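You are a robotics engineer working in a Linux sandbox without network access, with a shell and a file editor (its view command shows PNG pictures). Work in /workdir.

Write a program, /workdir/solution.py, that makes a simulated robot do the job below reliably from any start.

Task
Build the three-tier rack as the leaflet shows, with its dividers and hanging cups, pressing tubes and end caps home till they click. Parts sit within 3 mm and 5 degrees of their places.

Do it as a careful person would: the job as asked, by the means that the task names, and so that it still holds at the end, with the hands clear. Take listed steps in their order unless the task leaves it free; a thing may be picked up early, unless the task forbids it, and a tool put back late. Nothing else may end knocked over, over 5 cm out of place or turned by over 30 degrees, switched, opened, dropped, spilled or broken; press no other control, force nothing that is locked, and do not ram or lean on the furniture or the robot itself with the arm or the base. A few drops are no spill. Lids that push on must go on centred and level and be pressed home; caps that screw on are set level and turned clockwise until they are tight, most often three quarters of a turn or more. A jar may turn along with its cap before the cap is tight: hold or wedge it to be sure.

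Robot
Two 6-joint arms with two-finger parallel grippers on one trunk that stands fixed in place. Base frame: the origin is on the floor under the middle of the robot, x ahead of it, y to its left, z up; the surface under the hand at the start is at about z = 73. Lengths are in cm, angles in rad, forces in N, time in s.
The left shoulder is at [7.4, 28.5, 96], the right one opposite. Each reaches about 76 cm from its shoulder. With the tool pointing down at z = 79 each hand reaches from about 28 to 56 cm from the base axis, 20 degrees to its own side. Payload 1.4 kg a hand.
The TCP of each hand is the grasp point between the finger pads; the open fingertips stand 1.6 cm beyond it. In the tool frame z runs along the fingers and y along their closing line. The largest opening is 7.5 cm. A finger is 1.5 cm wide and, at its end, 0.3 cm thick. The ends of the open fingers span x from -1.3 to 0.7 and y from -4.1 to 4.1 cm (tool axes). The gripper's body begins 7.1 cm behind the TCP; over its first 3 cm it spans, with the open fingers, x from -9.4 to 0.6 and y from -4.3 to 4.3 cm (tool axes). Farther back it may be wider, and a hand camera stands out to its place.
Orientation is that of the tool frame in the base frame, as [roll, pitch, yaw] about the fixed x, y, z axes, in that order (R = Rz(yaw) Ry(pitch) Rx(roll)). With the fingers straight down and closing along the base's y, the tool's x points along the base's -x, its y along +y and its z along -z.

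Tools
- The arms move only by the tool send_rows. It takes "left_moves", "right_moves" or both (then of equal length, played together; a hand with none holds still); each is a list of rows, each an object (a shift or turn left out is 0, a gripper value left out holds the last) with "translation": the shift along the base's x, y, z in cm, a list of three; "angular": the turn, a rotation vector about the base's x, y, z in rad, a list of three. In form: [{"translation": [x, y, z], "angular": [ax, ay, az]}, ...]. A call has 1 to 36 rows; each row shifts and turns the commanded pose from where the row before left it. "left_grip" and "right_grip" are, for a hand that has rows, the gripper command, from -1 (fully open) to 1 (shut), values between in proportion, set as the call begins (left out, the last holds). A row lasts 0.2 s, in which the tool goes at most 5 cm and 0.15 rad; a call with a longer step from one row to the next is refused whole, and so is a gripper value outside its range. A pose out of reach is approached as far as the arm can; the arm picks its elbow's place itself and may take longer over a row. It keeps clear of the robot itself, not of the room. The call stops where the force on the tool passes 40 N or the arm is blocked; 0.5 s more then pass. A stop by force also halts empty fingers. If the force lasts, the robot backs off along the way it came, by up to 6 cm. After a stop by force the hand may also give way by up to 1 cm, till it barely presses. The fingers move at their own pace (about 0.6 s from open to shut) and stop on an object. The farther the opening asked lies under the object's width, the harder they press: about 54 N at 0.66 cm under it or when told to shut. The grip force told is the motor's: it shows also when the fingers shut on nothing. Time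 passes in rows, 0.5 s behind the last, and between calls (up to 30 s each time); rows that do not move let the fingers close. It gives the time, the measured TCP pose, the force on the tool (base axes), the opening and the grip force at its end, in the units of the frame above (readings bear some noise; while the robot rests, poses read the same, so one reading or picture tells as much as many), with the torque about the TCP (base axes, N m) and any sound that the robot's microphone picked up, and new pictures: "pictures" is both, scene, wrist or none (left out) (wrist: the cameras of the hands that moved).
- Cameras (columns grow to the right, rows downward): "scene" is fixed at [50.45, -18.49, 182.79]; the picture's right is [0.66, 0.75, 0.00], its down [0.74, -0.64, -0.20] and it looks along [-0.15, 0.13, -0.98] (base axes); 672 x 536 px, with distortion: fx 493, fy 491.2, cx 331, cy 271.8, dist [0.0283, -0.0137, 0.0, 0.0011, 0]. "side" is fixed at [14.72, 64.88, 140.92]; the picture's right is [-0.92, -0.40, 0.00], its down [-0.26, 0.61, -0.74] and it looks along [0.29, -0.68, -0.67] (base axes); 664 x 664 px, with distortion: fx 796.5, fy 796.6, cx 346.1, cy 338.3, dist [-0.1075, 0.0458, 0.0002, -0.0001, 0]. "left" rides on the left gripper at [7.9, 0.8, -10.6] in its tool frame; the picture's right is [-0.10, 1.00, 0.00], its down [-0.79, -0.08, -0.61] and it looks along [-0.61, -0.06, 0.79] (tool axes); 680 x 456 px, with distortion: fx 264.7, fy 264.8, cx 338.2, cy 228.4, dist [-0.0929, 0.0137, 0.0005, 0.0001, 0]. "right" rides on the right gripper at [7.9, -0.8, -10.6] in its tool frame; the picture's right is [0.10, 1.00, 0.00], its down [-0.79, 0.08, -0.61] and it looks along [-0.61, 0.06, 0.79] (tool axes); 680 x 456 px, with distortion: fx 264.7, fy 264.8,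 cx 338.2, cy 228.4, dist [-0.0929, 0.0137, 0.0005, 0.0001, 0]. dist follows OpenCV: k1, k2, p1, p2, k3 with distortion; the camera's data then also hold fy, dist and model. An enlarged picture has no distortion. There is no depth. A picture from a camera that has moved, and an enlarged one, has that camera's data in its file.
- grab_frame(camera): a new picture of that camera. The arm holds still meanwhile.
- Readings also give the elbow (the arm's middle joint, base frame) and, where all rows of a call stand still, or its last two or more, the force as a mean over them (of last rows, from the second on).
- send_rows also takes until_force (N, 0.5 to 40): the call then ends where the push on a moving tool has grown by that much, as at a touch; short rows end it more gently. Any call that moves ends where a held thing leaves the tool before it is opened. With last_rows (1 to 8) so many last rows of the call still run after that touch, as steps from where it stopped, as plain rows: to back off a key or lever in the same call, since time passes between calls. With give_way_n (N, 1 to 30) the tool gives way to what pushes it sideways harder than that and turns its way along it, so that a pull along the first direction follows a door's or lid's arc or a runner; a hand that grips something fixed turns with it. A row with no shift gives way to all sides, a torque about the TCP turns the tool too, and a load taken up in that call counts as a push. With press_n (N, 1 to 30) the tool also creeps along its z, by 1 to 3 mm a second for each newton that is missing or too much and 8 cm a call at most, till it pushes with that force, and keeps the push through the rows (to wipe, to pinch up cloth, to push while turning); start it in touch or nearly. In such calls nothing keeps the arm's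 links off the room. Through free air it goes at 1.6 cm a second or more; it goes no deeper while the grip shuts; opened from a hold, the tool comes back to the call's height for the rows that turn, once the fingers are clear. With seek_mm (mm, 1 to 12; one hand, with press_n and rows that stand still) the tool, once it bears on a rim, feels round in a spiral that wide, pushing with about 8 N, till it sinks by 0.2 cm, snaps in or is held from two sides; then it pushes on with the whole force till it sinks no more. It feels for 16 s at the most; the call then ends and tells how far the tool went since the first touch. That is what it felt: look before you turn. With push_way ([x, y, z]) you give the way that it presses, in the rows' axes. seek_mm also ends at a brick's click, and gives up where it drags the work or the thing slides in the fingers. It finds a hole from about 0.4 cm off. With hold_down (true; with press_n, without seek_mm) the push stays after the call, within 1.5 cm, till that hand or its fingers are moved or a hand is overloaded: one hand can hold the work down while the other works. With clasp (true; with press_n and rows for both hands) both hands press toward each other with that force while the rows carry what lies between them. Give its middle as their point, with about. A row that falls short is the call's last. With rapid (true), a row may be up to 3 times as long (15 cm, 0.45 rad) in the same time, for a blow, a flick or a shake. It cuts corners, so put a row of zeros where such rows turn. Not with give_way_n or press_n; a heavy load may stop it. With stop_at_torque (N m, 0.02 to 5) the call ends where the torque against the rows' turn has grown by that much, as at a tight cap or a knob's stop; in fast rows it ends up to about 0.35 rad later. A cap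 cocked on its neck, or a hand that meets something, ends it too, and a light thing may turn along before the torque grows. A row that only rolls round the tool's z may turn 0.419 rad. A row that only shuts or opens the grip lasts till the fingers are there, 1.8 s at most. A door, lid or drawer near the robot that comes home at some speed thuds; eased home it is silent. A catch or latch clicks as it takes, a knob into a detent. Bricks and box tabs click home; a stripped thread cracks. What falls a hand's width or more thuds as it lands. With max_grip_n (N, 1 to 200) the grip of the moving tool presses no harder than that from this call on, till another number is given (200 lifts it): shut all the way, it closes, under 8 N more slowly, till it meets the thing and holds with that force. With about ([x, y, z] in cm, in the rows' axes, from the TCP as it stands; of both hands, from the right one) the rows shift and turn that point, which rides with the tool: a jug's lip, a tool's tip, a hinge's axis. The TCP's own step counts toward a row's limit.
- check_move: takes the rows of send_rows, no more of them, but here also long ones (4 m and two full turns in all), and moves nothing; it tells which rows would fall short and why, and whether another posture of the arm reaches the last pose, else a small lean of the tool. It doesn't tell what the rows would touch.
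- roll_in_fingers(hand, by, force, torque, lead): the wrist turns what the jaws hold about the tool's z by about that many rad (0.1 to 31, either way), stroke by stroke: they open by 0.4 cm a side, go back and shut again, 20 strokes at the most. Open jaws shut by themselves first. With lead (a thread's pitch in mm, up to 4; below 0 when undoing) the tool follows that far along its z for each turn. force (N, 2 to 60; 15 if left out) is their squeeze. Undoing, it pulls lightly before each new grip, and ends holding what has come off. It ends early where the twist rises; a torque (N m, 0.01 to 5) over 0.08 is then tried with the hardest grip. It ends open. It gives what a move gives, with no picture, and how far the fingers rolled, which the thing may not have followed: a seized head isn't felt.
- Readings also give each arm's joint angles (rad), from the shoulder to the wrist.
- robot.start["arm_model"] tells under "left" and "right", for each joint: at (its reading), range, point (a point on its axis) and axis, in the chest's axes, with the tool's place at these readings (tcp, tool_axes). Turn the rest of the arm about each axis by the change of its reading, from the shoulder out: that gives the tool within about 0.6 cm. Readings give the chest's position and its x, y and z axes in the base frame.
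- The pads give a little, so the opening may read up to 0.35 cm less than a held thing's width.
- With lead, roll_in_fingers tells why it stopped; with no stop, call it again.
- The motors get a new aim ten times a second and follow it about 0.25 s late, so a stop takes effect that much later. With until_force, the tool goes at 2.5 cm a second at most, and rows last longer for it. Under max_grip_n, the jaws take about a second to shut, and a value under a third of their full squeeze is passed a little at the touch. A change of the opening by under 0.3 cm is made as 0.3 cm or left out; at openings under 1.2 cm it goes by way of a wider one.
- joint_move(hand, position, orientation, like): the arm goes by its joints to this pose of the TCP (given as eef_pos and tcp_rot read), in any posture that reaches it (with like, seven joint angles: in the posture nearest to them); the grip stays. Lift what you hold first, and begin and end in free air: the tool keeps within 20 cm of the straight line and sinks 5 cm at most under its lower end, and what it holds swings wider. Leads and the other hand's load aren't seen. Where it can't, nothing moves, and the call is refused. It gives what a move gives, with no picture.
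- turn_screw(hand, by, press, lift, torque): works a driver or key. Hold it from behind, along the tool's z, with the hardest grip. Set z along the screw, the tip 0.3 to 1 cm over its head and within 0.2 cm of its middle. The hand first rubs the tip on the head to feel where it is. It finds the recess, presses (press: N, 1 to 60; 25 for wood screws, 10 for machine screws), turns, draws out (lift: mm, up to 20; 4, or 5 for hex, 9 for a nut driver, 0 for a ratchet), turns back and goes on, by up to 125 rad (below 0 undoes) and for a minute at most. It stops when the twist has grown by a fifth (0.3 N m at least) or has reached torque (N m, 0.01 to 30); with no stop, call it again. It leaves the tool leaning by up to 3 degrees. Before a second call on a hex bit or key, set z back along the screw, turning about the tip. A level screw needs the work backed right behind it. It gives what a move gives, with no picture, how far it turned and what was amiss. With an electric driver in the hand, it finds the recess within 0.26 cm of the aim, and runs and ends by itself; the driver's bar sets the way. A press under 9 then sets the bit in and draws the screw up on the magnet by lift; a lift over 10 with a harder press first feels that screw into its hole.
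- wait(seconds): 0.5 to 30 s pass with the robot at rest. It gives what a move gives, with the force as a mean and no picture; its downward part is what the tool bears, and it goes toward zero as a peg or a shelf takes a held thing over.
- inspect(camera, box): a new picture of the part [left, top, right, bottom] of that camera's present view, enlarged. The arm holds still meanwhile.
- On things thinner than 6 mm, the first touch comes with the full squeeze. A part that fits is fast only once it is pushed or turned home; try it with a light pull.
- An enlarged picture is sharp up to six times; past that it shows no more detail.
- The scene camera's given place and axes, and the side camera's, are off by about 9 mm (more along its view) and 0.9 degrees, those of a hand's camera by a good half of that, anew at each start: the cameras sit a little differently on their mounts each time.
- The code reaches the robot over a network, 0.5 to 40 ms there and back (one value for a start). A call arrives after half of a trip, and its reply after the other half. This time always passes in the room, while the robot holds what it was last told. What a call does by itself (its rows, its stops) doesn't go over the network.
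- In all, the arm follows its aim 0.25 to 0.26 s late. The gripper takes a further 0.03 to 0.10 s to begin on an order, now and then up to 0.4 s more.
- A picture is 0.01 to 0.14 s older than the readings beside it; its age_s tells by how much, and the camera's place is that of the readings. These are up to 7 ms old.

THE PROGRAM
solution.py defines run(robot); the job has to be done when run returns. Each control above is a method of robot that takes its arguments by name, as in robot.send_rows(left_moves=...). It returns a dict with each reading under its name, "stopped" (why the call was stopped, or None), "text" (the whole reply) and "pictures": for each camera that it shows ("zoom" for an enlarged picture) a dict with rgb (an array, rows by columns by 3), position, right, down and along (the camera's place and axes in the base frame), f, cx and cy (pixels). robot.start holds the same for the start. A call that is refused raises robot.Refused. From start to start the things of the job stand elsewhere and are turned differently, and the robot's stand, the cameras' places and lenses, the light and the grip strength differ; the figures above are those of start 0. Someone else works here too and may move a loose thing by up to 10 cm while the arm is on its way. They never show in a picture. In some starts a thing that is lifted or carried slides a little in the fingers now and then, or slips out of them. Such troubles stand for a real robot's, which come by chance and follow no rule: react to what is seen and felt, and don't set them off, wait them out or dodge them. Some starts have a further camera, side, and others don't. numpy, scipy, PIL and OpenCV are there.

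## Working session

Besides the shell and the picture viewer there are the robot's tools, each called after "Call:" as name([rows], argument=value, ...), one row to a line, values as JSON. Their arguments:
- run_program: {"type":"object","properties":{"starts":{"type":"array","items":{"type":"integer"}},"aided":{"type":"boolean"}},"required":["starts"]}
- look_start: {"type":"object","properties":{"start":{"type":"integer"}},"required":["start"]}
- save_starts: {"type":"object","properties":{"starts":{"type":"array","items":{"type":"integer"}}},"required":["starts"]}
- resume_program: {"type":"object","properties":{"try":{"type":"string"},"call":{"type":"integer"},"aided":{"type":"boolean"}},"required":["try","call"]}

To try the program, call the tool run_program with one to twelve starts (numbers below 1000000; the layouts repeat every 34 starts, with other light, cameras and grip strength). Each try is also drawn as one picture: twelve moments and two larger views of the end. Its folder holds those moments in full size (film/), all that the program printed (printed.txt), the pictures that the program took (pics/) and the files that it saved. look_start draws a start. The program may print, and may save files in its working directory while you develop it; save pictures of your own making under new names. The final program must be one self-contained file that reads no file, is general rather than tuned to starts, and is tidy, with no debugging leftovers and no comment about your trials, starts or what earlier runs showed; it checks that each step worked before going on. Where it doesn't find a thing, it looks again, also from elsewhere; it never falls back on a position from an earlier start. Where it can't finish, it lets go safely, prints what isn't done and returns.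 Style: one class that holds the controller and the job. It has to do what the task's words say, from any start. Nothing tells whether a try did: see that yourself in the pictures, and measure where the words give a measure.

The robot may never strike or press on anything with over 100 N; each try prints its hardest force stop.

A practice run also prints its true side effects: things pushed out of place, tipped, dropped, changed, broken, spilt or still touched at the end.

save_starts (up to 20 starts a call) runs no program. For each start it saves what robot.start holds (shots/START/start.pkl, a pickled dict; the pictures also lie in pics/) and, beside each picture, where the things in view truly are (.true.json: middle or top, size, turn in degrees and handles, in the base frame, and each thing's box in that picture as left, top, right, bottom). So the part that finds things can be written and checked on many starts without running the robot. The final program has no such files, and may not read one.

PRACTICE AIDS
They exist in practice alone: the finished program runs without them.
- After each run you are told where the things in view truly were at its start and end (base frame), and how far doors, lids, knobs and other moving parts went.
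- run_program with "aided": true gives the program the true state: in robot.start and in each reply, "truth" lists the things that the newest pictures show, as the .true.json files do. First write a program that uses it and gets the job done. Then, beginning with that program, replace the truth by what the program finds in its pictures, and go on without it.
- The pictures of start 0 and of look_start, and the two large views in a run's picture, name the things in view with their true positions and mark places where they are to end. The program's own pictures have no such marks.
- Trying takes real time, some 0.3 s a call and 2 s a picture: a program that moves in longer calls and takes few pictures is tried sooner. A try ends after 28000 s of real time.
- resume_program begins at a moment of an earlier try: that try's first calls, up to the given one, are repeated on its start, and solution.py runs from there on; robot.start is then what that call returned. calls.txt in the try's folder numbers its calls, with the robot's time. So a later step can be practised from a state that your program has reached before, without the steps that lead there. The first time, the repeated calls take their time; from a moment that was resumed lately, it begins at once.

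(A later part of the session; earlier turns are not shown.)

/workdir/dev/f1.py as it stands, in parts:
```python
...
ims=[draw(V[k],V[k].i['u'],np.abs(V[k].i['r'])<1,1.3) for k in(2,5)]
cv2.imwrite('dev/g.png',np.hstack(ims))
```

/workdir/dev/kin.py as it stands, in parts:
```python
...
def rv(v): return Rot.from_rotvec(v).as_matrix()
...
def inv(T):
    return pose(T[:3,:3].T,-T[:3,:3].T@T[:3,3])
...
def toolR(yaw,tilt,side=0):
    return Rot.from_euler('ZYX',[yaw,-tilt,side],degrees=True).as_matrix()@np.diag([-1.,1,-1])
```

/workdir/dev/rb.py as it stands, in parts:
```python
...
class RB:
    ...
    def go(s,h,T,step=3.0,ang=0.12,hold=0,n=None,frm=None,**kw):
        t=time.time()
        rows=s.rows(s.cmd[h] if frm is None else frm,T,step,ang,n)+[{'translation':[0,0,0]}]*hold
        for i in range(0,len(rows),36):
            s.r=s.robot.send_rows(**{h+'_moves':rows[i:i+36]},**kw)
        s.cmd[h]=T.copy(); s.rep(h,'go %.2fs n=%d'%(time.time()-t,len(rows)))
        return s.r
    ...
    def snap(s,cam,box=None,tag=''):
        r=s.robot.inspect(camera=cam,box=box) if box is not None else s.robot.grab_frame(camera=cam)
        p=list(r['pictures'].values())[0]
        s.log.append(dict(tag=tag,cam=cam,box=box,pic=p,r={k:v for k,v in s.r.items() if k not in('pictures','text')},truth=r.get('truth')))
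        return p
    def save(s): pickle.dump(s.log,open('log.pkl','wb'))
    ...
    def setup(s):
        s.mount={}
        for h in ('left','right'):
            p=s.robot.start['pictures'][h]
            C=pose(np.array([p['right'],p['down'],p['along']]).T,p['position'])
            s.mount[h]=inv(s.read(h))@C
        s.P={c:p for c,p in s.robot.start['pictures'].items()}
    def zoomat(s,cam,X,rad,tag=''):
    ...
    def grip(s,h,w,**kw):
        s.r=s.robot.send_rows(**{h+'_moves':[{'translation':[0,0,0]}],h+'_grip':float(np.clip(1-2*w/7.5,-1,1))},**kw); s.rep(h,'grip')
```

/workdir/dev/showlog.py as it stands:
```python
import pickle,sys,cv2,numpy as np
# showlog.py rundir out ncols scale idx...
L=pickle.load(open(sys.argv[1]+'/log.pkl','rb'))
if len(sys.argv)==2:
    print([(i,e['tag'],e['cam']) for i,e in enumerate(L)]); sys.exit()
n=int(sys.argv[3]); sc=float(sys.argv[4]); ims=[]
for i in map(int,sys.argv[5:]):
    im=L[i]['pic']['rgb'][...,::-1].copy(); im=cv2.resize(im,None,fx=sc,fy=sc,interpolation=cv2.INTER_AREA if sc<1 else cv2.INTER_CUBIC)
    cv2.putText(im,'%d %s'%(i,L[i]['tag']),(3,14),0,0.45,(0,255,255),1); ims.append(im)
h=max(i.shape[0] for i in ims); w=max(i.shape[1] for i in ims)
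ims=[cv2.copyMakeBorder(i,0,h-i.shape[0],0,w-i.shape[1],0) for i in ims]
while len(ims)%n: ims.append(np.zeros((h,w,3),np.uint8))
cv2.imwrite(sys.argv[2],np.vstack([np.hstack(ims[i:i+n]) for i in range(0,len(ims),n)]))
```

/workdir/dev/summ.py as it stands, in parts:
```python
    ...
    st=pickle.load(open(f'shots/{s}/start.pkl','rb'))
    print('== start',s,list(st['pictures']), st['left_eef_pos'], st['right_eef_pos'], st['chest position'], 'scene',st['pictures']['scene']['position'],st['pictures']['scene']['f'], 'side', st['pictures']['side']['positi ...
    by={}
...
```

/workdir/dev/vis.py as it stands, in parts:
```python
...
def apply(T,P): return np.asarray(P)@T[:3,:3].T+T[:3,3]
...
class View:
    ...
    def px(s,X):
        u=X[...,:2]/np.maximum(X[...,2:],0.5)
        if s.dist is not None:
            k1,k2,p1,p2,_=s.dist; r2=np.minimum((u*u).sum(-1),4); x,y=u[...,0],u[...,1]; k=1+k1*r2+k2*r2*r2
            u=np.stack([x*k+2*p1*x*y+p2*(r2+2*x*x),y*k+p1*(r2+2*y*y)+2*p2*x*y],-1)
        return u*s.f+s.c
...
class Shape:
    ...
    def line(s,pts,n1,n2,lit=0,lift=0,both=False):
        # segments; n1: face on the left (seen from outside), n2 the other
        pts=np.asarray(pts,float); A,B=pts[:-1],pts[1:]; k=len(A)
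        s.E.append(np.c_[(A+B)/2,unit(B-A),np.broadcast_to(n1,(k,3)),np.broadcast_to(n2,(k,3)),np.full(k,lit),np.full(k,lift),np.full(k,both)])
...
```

```bash
cd /workdir
cat > solution.py <<'E'
import sys; sys.path.insert(0,'/workdir/dev')
from rb import *
def run(robot):
    t0=time.time(); print('t0',t0)
    b=RB(robot); b.setup()
    L,R='left','right'
    b.go(R,pose(toolR(0,15),[34,-38,98]))
    P=np.array([48,10,98.])
    def Rz(a): return rv([0,0,np.radians(a)])
    base=toolR(-25,80)
    b.go(L,pose(toolR(-25,40),[44,14,100]))
    for roll in (0,90,-90):
        T=pose(base@Rz(roll),P); b.go(L,T,hold=4)
        b.zoomat('scene',(T@[-2,0,-9,1])[:3],15,'hand%d'%roll)
        b.zoomat('scene',(T@[-2,0,-3,1])[:3],7,'fing%d'%roll)
        if roll==0:
            b.grip(L,0); b.zoomat('scene',(T@[-2,0,-3,1])[:3],7,'shut'); b.snap(L,[283,170,397,246],'owntip'); b.grip(L,7.5); b.snap(L,[240,170,440,304],'owntips')
    b.go(L,pose(toolR(-25,40),[44,14,100]))
    b.go(L,pose(toolR(0,15),[34,38,98]))
    b.go(R,pose(toolR(20,30),[50,-16,92]),hold=4); b.snap(R,None,'leaf')
    b.go(R,pose(toolR(0,30),[54,-15,87]),hold=4); b.snap(R,None,'leaf');b.snap(R,[200,100,480,288],'leaf')
    b.save(); print('t1',time.time(),time.time()-t0)
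E
```

```text
(no output)
```

Call:
run_program(starts=[26,13,23])

```text
start 26: the program ran to its end; ended at 32 s after 23 calls; force stops 0; side effects: none; picture: runs/007_start26/film.png
truly, at the start (base frame, cm): cream rack tray middle [49.0, -4.0, 75.4], turned -91.0 degrees; green rack tray middle [24.5, 30.3, 75.4], turned -106.0 degrees; pink rack tray middle [26.5, -30.0, 75.4], turned -90.0 degrees; yellow tray divider middle [40.5, 34.9, 76.2], turned -90.0 degrees; yellow tray divider middle [40.5, 30.3, 76.2], turned -90.0 degrees; yellow tray divider middle [40.5, 25.7, 76.2], turned -90.0 degrees; yellow tray divider middle [40.5, 21.1, 76.2], turned -90.0 degrees; purple hanging cup middle [22.6, 2.3, 76.0], turned 144.0 degrees; purple hanging cup middle [26.4, -7.3, 76.0], turned 121.0 degrees; long white tube middle [51.0, 34.9, 80.2], turned -90.0 degrees; long white tube middle [51.0, 30.3, 80.2], turned -90.0 degrees; long white tube middle [51.0, 25.7, 80.2], turned -90.0 degrees; long white tube middle [51.0, 21.1, 80.2], turned -90.0 degrees; short blue tube middle [51.0, -23.1, 79.0], turned -90.0 degrees; short blue tube middle [51.0, -27.7, 79.0], turned -90.0 degrees; short blue tube middle [51.0, -32.3, 79.0], turned -90.0 degrees
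truly, at the end (base frame, cm): cream rack tray middle [49.0, -4.0, 75.4], turned -91.0 degrees; green rack tray middle [24.5, 30.3, 75.4], turned -106.0 degrees; pink rack tray middle [26.5, -30.0, 75.4], turned -90.0 degrees; yellow tray divider middle [40.5, 34.9, 76.2], turned -90.0 degrees; yellow tray divider middle [40.5, 30.3, 76.2], turned -90.0 degrees; yellow tray divider middle [40.5, 25.7, 76.2], turned -90.0 degrees; yellow tray divider middle [40.5, 21.1, 76.2], turned -90.0 degrees; purple hanging cup middle [22.6, 2.3, 76.0], turned 144.0 degrees; purple hanging cup middle [26.4, -7.3, 76.0], turned 121.0 degrees; long white tube middle [51.0, 34.9, 80.2], turned -90.0 degrees; long white tube middle [51.0, 30.3, 80.2], turned -90.0 degrees; long white tube middle [51.0, 25.7, 80.2], turned -90.0 degrees; long white tube middle [51.0, 21.1, 80.2], turned -90.0 degrees; short blue tube middle [51.0, -23.1, 79.0], turned -90.0 degrees; short blue tube middle [51.0, -27.7, 79.0], turned -90.0 degrees; short blue tube middle [51.0, -32.3, 79.0], turned -90.0 degrees
t0 1798130054.194413
go 3.34s n=9 right t 2.4 cmd [ 34. -38.  98.] err [-0.33  0.01 -0.07] rot [-0.365  0.275 -0.074] F [-3.6, 2.0, -1.5] w 7.49 None
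go 2.58s n=7 left t 4.3 cmd [ 44.  14. 100.] err [-0.11  0.16 -0.09] rot [-0.012  0.14   0.041] F [3.2, -1.1, 1.6] w 7.49 None
go 2.90s n=10 left t 6.9 cmd [48. 10. 98.] err [ 0.   -0.07  0.16] rot [-0.209 -0.014 -0.033] F [0.5, 0.0, 0.6] w 7.49 None
grip left t 8.1 cmd [48. 10. 98.] err [ 0.02 -0.06  0.18] rot [-0.264 -0.115 -0.032] F [-0.5, -0.1, -0.3] w 0.0 None
grip left t 9.3 cmd [48. 10. 98.] err [0.1  0.   0.19] rot [-0.334 -0.272  0.082] F [0.9, -0.6, -0.2] w 7.46 None
go 4.84s n=18 left t 13.5 cmd [48. 10. 98.] err [0.14 0.03 0.24] rot [-0.437 -0.259 -0.026] F [-0.1, 0.2, 1.7] w 7.46 None
go 7.74s n=31 left t 20.3 cmd [48. 10. 98.] err [ 0.   -0.07  0.07] rot [ 0.3   -0.034  0.122] F [0.0, -0.2, -0.1] w 7.46 None
go 4.46s n=15 left t 24.1 cmd [ 44.  14. 100.] err [-0.13  0.08 -0.06] rot [-0.119 -0.315 -0.165] F [-2.8, 2.6, -2.0] w 7.46 None
go 2.87s n=9 left t 26.4 cmd [34. 38. 98.] err [ 0.07 -0.13 -0.28] rot [ 0.199 -0.298  0.03 ] F [2.0, 0.0, 1.3] w 7.46 None
go 4.57s n=14 right t 29.8 cmd [ 50. -16.  92.] err [-0.14 -0.13  0.05] rot [-0.043  0.204 -0.067] F [-0.9, 0.0, 0.6] w 7.49 None
go 2.26s n=7 right t 31.7 cmd [ 54. -15.  87.] err [-0.1   0.    0.26] rot [ 0.178 -0.023  0.309] F [-0.6, -0.6, -0.6] w 7.49 None
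t1 1798130107.6891136 53.49470114707947

start 13: the program ran to its end; ended at 31 s after 23 calls; force stops 0; side effects: none; picture: runs/007_start13/film.png
truly, at the start (base frame, cm): cream rack tray middle [36.5, -5.2, 75.4], turned -4.0 degrees; green rack tray middle [31.8, 23.9, 75.4], turned -91.0 degrees; pink rack tray middle [29.8, -39.7, 75.4], turned 108.0 degrees; yellow tray divider middle [45.9, 30.7, 76.2], turned -91.0 degrees; yellow tray divider middle [45.9, 26.1, 76.2], turned -91.0 degrees; yellow tray divider middle [45.8, 21.5, 76.2], turned -91.0 degrees; yellow tray divider middle [45.8, 16.9, 76.2], turned -91.0 degrees; purple hanging cup middle [42.8, 9.5, 76.0], turned 144.0 degrees; purple hanging cup middle [32.1, -15.5, 76.0], turned 1.0 degrees; long white tube middle [56.4, 30.6, 80.2], turned -91.0 degrees; long white tube middle [56.4, 26.0, 80.2], turned -91.0 degrees; long white tube middle [56.3, 21.4, 80.2], turned -91.0 degrees; long white tube middle [56.3, 16.8, 80.2], turned -91.0 degrees; short blue tube middle [55.8, -27.4, 79.0], turned -91.0 degrees; short blue tube middle [55.7, -32.0, 79.0], turned -91.0 degrees; short blue tube middle [55.7, -36.6, 79.0], turned -91.0 degrees
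truly, at the end (base frame, cm): cream rack tray middle [36.5, -5.2, 75.4], turned -4.0 degrees; green rack tray middle [31.8, 23.9, 75.4], turned -91.0 degrees; pink rack tray middle [29.8, -39.7, 75.4], turned 108.0 degrees; yellow tray divider middle [45.9, 30.7, 76.2], turned -91.0 degrees; yellow tray divider middle [45.9, 26.1, 76.2], turned -91.0 degrees; yellow tray divider middle [45.8, 21.5, 76.2], turned -91.0 degrees; yellow tray divider middle [45.8, 16.9, 76.2], turned -91.0 degrees; purple hanging cup middle [42.8, 9.5, 76.0], turned 144.0 degrees; purple hanging cup middle [32.1, -15.5, 76.0], turned 1.0 degrees; long white tube middle [56.4, 30.6, 80.2], turned -91.0 degrees; long white tube middle [56.4, 26.0, 80.2], turned -91.0 degrees; long white tube middle [56.3, 21.4, 80.2], turned -91.0 degrees; long white tube middle [56.3, 16.8, 80.2], turned -91.0 degrees; short blue tube middle [55.8, -27.4, 79.0], turned -91.0 degrees; short blue tube middle [55.7, -32.0, 79.0], turned -91.0 degrees; short blue tube middle [55.7, -36.6, 79.0], turned -91.0 degrees
t0 1798130059.230647
go 2.02s n=5 right t 1.6 cmd [ 34. -38.  98.] err [-0.26  0.16 -0.22] rot [ 0.034  0.39  -0.197] F [-1.5, 0.7, -1.1] w 7.51 None
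go 2.30s n=7 left t 3.5 cmd [ 44.  14. 100.] err [ 0.06  0.02 -0.08] rot [0.436 0.247 0.17 ] F [-1.7, -0.3, -1.9] w 7.51 None
go 3.11s n=10 left t 6.0 cmd [48. 10. 98.] err [-0.08  0.11  0.11] rot [0.158 0.133 0.183] F [0.4, 0.5, 0.1] w 7.51 None
grip left t 7.3 cmd [48. 10. 98.] err [-0.05  0.09  0.06] rot [0.115 0.089 0.071] F [-0.4, 0.3, -0.3] w 0.0 None
grip left t 8.5 cmd [48. 10. 98.] err [-0.06  0.07  0.  ] rot [0.158 0.133 0.183] F [0.0, 0.6, -0.1] w 7.48 None
go 4.60s n=18 left t 12.7 cmd [48. 10. 98.] err [0.07 0.07 0.19] rot [-0.136 -0.021 -0.027] F [0.4, 0.1, 0.1] w 7.48 None
go 7.71s n=31 left t 19.5 cmd [48. 10. 98.] err [ 0.06 -0.06  0.26] rot [ 0.13  -0.398 -0.108] F [0.5, -0.5, 1.0] w 7.48 None
go 4.49s n=15 left t 23.3 cmd [ 44.  14. 100.] err [-0.07  0.04  0.04] rot [-0.022 -0.108 -0.165] F [-1.2, -0.1, 1.8] w 7.48 None
go 2.70s n=9 left t 25.7 cmd [34. 38. 98.] err [-0.09  0.07  0.11] rot [ 0.088 -0.184 -0.297] F [-0.4, -1.2, -0.2] w 7.48 None
go 4.57s n=14 right t 29.0 cmd [ 50. -16.  92.] err [-0.06  0.25  0.28] rot [ 0.095 -0.173  0.219] F [-2.3, -0.9, 0.2] w 7.51 None
go 2.33s n=7 right t 31.0 cmd [ 54. -15.  87.] err [ 0.03 -0.01  0.24] rot [ 0.178 -0.31   0.012] F [-1.5, -1.0, 0.3] w 7.51 None
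t1 1798130112.1776853 52.947038650512695

start 23: the program ran to its end; ended at 32 s after 23 calls; force stops 0; side effects: none; picture: runs/007_start23/film.png
truly, at the start (base frame, cm): cream rack tray middle [45.9, 4.0, 75.4], turned 179.0 degrees; green rack tray middle [25.9, 31.1, 75.4], turned 75.0 degrees; pink rack tray middle [28.3, -32.8, 75.4], turned -75.0 degrees; yellow tray divider middle [40.5, 39.9, 76.2], turned -90.0 degrees; yellow tray divider middle [40.5, 35.3, 76.2], turned -90.0 degrees; yellow tray divider middle [40.5, 30.7, 76.2], turned -90.0 degrees; yellow tray divider middle [40.5, 26.1, 76.2], turned -90.0 degrees; purple hanging cup middle [27.4, 3.8, 76.0], turned -14.0 degrees; purple hanging cup middle [39.1, -7.6, 76.0], turned 45.0 degrees; long white tube middle [51.0, 39.9, 80.2], turned -90.0 degrees; long white tube middle [51.0, 35.3, 80.2], turned -90.0 degrees; long white tube middle [51.0, 30.7, 80.2], turned -90.0 degrees; long white tube middle [51.0, 26.1, 80.2], turned -90.0 degrees; short blue tube middle [51.0, -18.1, 79.0], turned -90.0 degrees; short blue tube middle [51.0, -22.7, 79.0], turned -90.0 degrees; short blue tube middle [51.0, -27.3, 79.0], turned -90.0 degrees
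truly, at the end (base frame, cm): cream rack tray middle [45.9, 4.0, 75.4], turned 179.0 degrees; green rack tray middle [25.9, 31.1, 75.4], turned 75.0 degrees; pink rack tray middle [28.3, -32.8, 75.4], turned -75.0 degrees; yellow tray divider middle [40.5, 39.9, 76.2], turned -90.0 degrees; yellow tray divider middle [40.5, 35.3, 76.2], turned -90.0 degrees; yellow tray divider middle [40.5, 30.7, 76.2], turned -90.0 degrees; yellow tray divider middle [40.5, 26.1, 76.2], turned -90.0 degrees; purple hanging cup middle [27.4, 3.8, 76.0], turned -14.0 degrees; purple hanging cup middle [39.1, -7.6, 76.0], turned 45.0 degrees; long white tube middle [51.0, 39.9, 80.2], turned -90.0 degrees; long white tube middle [51.0, 35.3, 80.2], turned -90.0 degrees; long white tube middle [51.0, 30.7, 80.2], turned -90.0 degrees; long white tube middle [51.0, 26.1, 80.2], turned -90.0 degrees; short blue tube middle [51.0, -18.1, 79.0], turned -90.0 degrees; short blue tube middle [51.0, -22.7, 79.0], turned -90.0 degrees; short blue tube middle [51.0, -27.3, 79.0], turned -90.0 degrees
t0 1798130055.2735236
go 3.54s n=10 right t 2.6 cmd [ 34. -38.  98.] err [-0.16 -0.11 -0.1 ] rot [-0.023 -0.011 -0.384] F [0.8, 0.4, 0.9] w 7.5 None
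go 2.53s n=7 left t 4.5 cmd [ 44.  14. 100.] err [-0.01 -0.12 -0.19] rot [ 0.195  0.044 -0.055] F [3.4, -1.3, 1.8] w 7.5 None
go 3.00s n=10 left t 7.0 cmd [48. 10. 98.] err [0.1  0.04 0.17] rot [-0.032 -0.221  0.013] F [-0.9, 0.1, 1.2] w 7.5 None
grip left t 8.3 cmd [48. 10. 98.] err [ 0.07 -0.01  0.19] rot [-0.211 -0.327  0.07 ] F [1.2, 0.4, 1.2] w 0.0 None
grip left t 9.5 cmd [48. 10. 98.] err [ 0.07 -0.01  0.04] rot [0.045 0.059 0.19 ] F [0.3, 0.9, 0.2] w 7.5 None
go 4.79s n=18 left t 13.7 cmd [48. 10. 98.] err [ 0.11 -0.05  0.09] rot [ 0.144  0.038 -0.084] F [0.0, 0.0, 0.0] w 7.5 None
go 7.92s n=31 left t 20.5 cmd [48. 10. 98.] err [ 0.1  -0.1   0.21] rot [ 0.236 -0.446  0.35 ] F [-1.1, -0.5, 1.8] w 7.5 None
go 4.20s n=15 left t 24.1 cmd [ 44.  14. 100.] err [-0.05  0.05  0.01] rot [-0.006 -0.178 -0.071] F [-2.0, 1.3, -0.6] w 7.5 None
go 2.91s n=9 left t 26.4 cmd [34. 38. 98.] err [ 0.1  -0.06 -0.12] rot [ 0.088 -0.413 -0.067] F [0.6, 0.1, -0.1] w 7.5 None
go 4.70s n=14 right t 29.8 cmd [ 50. -16.  92.] err [-0.11 -0.13  0.04] rot [ 0.004  0.221 -0.154] F [-0.4, -0.9, -0.3] w 7.5 None
go 2.40s n=7 right t 31.7 cmd [ 54. -15.  87.] err [ 0.12 -0.11  0.12] rot [ 0.278  0.091 -0.046] F [0.0, -0.7, 0.5] w 7.5 None
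t1 1798130110.03289 54.7593674659729
```

```bash
cd /workdir; cat > dev/f4.py <<'E'
import sys,pickle,time; sys.path.insert(0,'dev')
from vis import *
L=pickle.load(open('runs/007_start26/log.pkl','rb'))
print([(i,e['tag']) for i,e in enumerate(L)])
ims=[]
for i,ax in((0,1),(5,0),(7,0)):
    e=L[i]; v=View(e['pic']); Tr=pose(Rot.from_euler('xyz',e['r']['left_tcp_rot']).as_matrix(),e['r']['left_eef_pos'])
    # rectify to tool plane; 25 px/cm
    s=25; a,z=np.meshgrid(np.arange(-15,13,1/s),np.arange(4,-24,-1/s))
    P=np.zeros(a.shape+(3,)); P[...,2]=z; P[...,ax]=a
    if ax==1: P[...,0]=-2
    u=v.px(apply(inv(v.T)@Tr,P)).astype(np.float32)
    im=cv2.remap(v.rgb,u[...,0],u[...,1],cv2.INTER_LINEAR)[...,::-1]; im=(255*(im/255.)**.55).astype(np.uint8).copy()
    for k in range(-14,13,2): cv2.line(im,((k+15)*s,0),((k+15)*s,700),(0,255,255) if k==0 else (0,140,140),1); cv2.putText(im,str(k),((k+15)*s+2,12),0,.4,(0,0,255))
    for k in range(4,-24,-2): cv2.line(im,(0,(4-k)*s),(700,(4-k)*s),(0,255,255) if k==0 else (0,140,140),1); cv2.putText(im,str(k),(2,(4-k)*s-2),0,.4,(0,0,255))
    ims.append(im)
cv2.imwrite('dev/g.png',np.hstack(ims))
E
python3 dev/f4.py; python3 dev/showlog.py runs/007_start26 dev/g2.png 3 0.9 1 2 6 3 4 11
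```

```text
[(0, 'hand0'), (1, 'fing0'), (2, 'shut'), (3, 'owntip'), (4, 'owntips'), (5, 'hand90'), (6, 'fing90'), (7, 'hand-90'), (8, 'fing-90'), (9, 'leaf'), (10, 'leaf'), (11, 'leaf')]
```

View /workdir/dev/g.png

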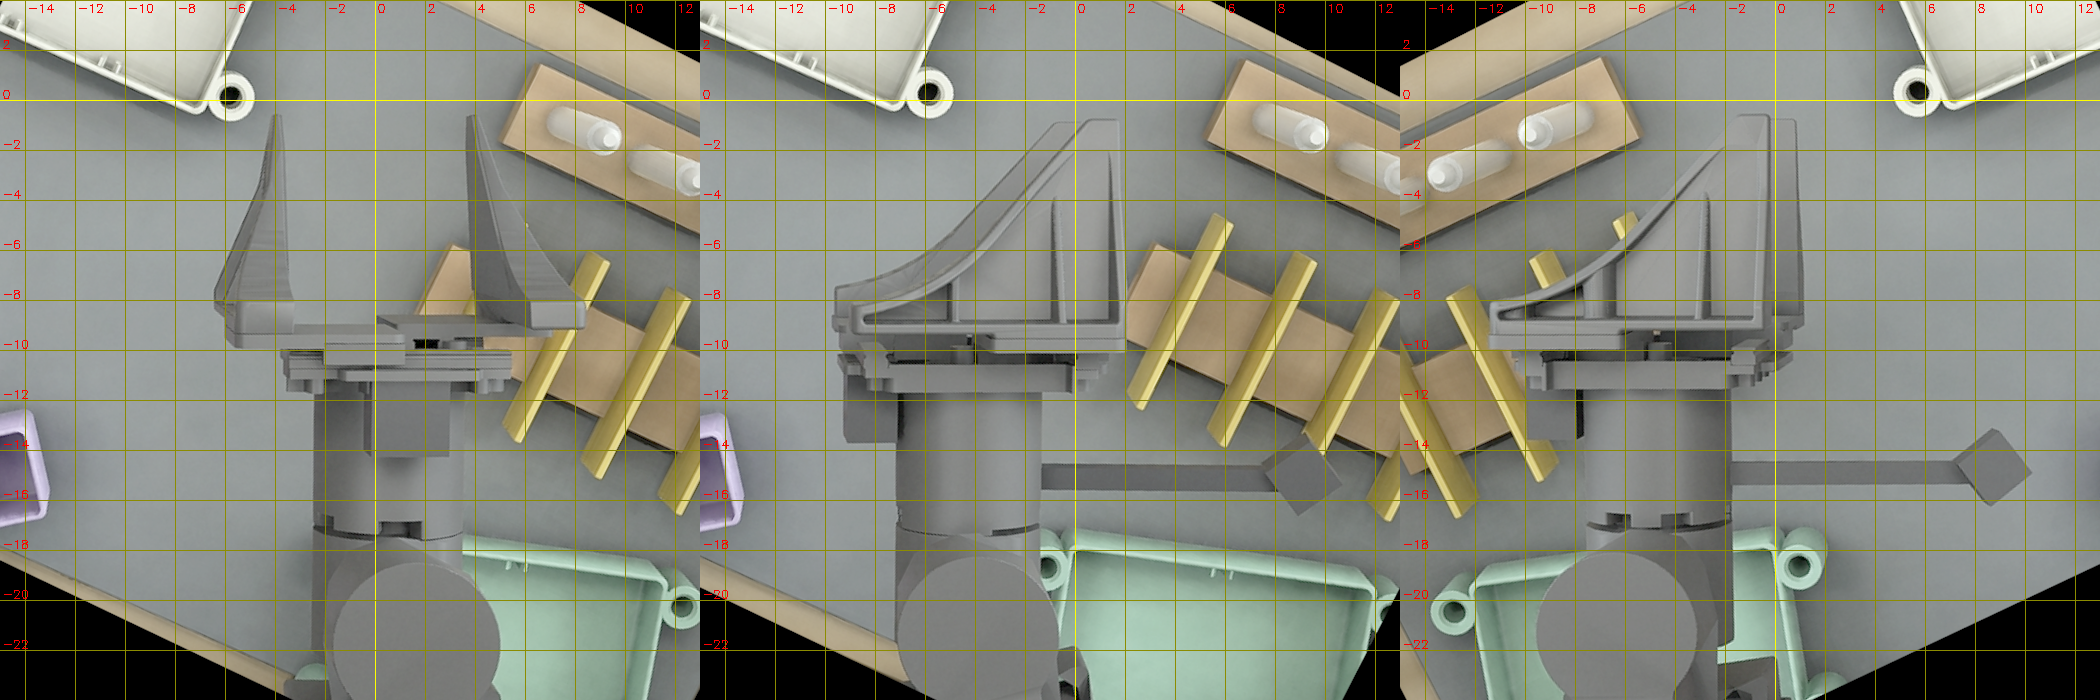

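View /workdir/dev/g2.png

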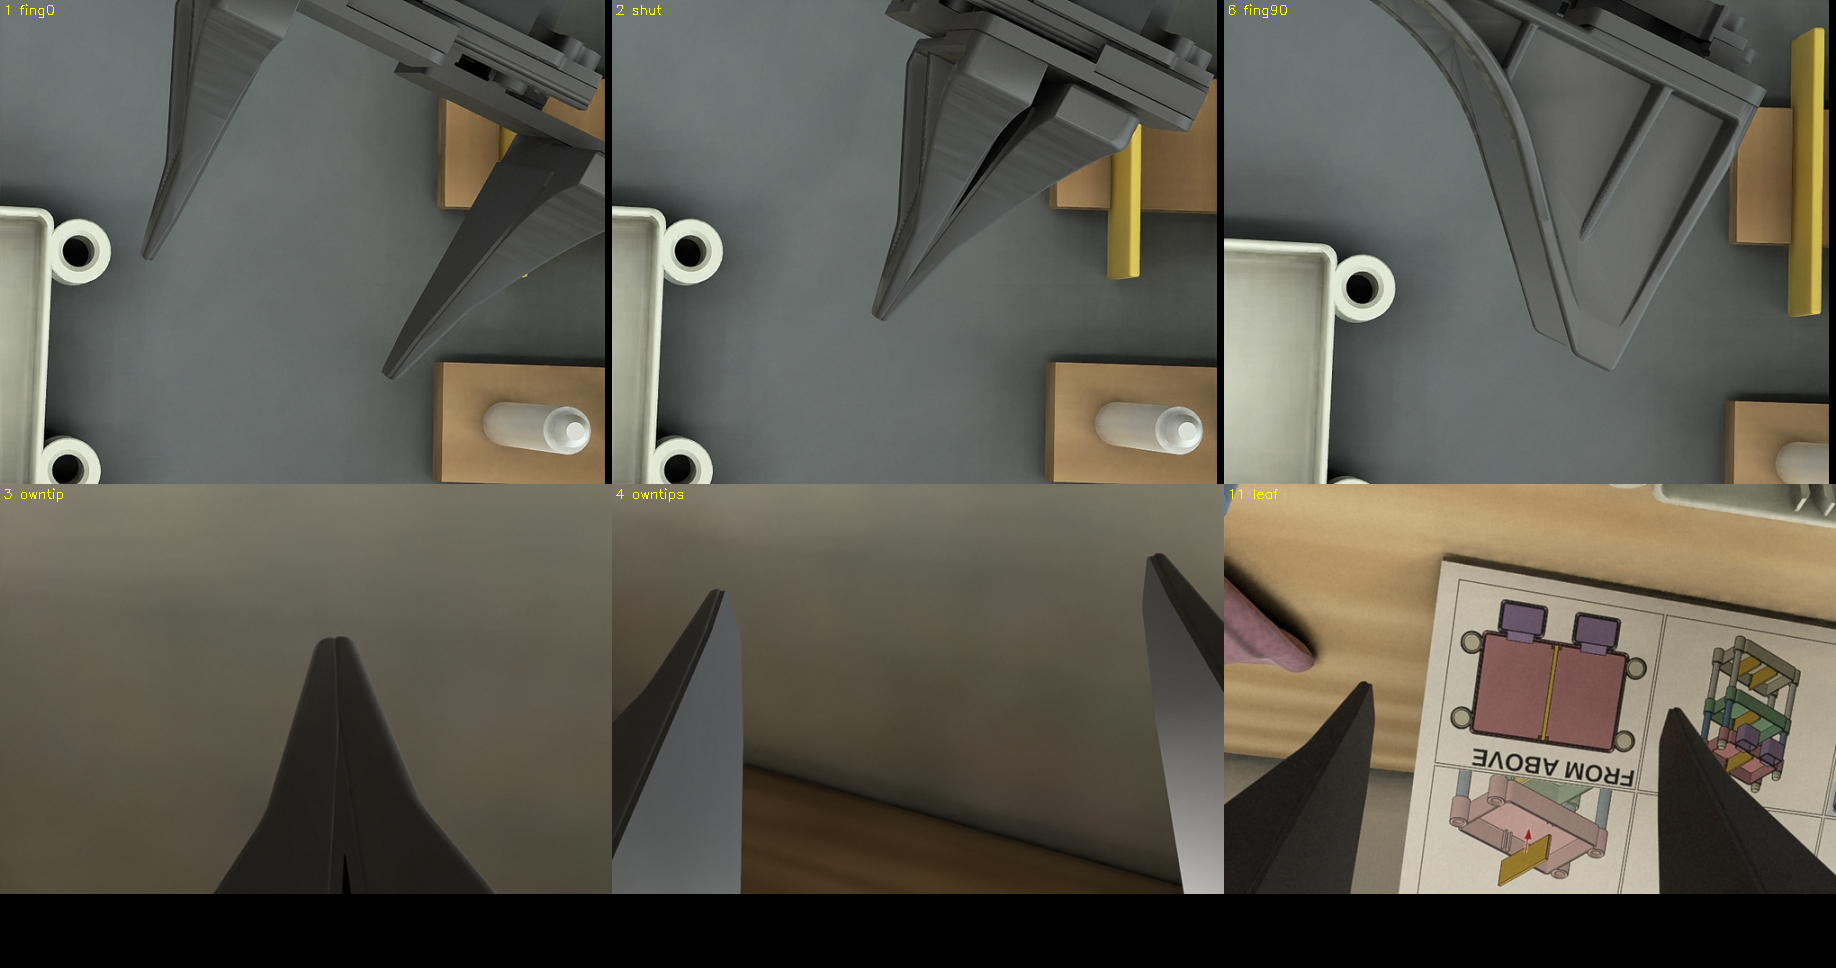

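```bash
cd /workdir
cat > dev/f5.py <<'E'
import sys,pickle,time; sys.path.insert(0,'dev')
from vis import *
L=pickle.load(open('runs/007_start26/log.pkl','rb'))
im=L[11]['pic']['rgb']
pts=(np.array([[1471-1224,642-484],[1636-1224,668-484],[1624-1224,741-484],[1461-1224,718-484]])/.9).astype(np.float32)
s=45; dst=np.array([[-8.975,-4],[8.975,-4],[8.975,4],[-8.975,4]],np.float32)
def warp(H): return cv2.warpPerspective(im,H,(24*s,18*s),flags=cv2.INTER_CUBIC)
o=np.array([12,11]); H=cv2.getPerspectiveTransform(pts,((dst+o)*s).astype(np.float32))
for it in range(3):
    w=warp(H); g=cv2.GaussianBlur(w.mean(-1).astype(np.float32),(0,0),2); new=[]
    for d in dst:
        c=(d+o)*s; a=np.linspace(0,2*np.pi,60); best=min(((cv2.remap(g,(c[0]+dx+1.07*s*np.cos(a)).astype(np.float32),(c[1]+dy+1.07*s*np.sin(a)).astype(np.float32),1).mean(),dx,dy) for dx in np.arange(-12,12,.5) for dy in np.arange(-12,12,.5))); new.append(c+best[1:])
    H=cv2.getPerspectiveTransform(np.float32(new),((dst+o)*s).astype(np.float32))@H
w=warp(H)[...,::-1].copy()
for k in range(-12,13): cv2.line(w,((k+12)*s,0),((k+12)*s,18*s),(0,200,200),1); cv2.putText(w,str(k),((k+12)*s+2,12),0,.4,(0,0,255))
for k in range(-11,7): cv2.line(w,(0,(k+11)*s),(24*s,(k+11)*s),(0,200,200),1); cv2.putText(w,str(k),(2,(k+11)*s-2),0,.4,(0,0,255))
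cv2.imwrite('dev/g.png',w)
row=warp(H)[int(3.2*s):int(4*s)].mean((0,2)); mins=[i/s-12 for i in range(3,len(row)-3) if row[i]==row[i-3:i+4].min() and row[i]<70]; print(np.round(mins,2))
gr=np.abs(np.gradient(row)); print(np.round([i/s-12 for i in range(5,len(row)-5) if gr[i]==gr[i-5:i+6].max() and gr[i]>5],2))
E
python3 dev/f5.py
```

```text
[-6.4  -6.18 -1.78 -1.53  1.62  1.84  6.24  6.44]
[-11.22 -11.07  -6.51  -6.07  -1.89  -1.42   1.49   1.96   6.13   6.58  11.    11.16  11.31  11.47]
```

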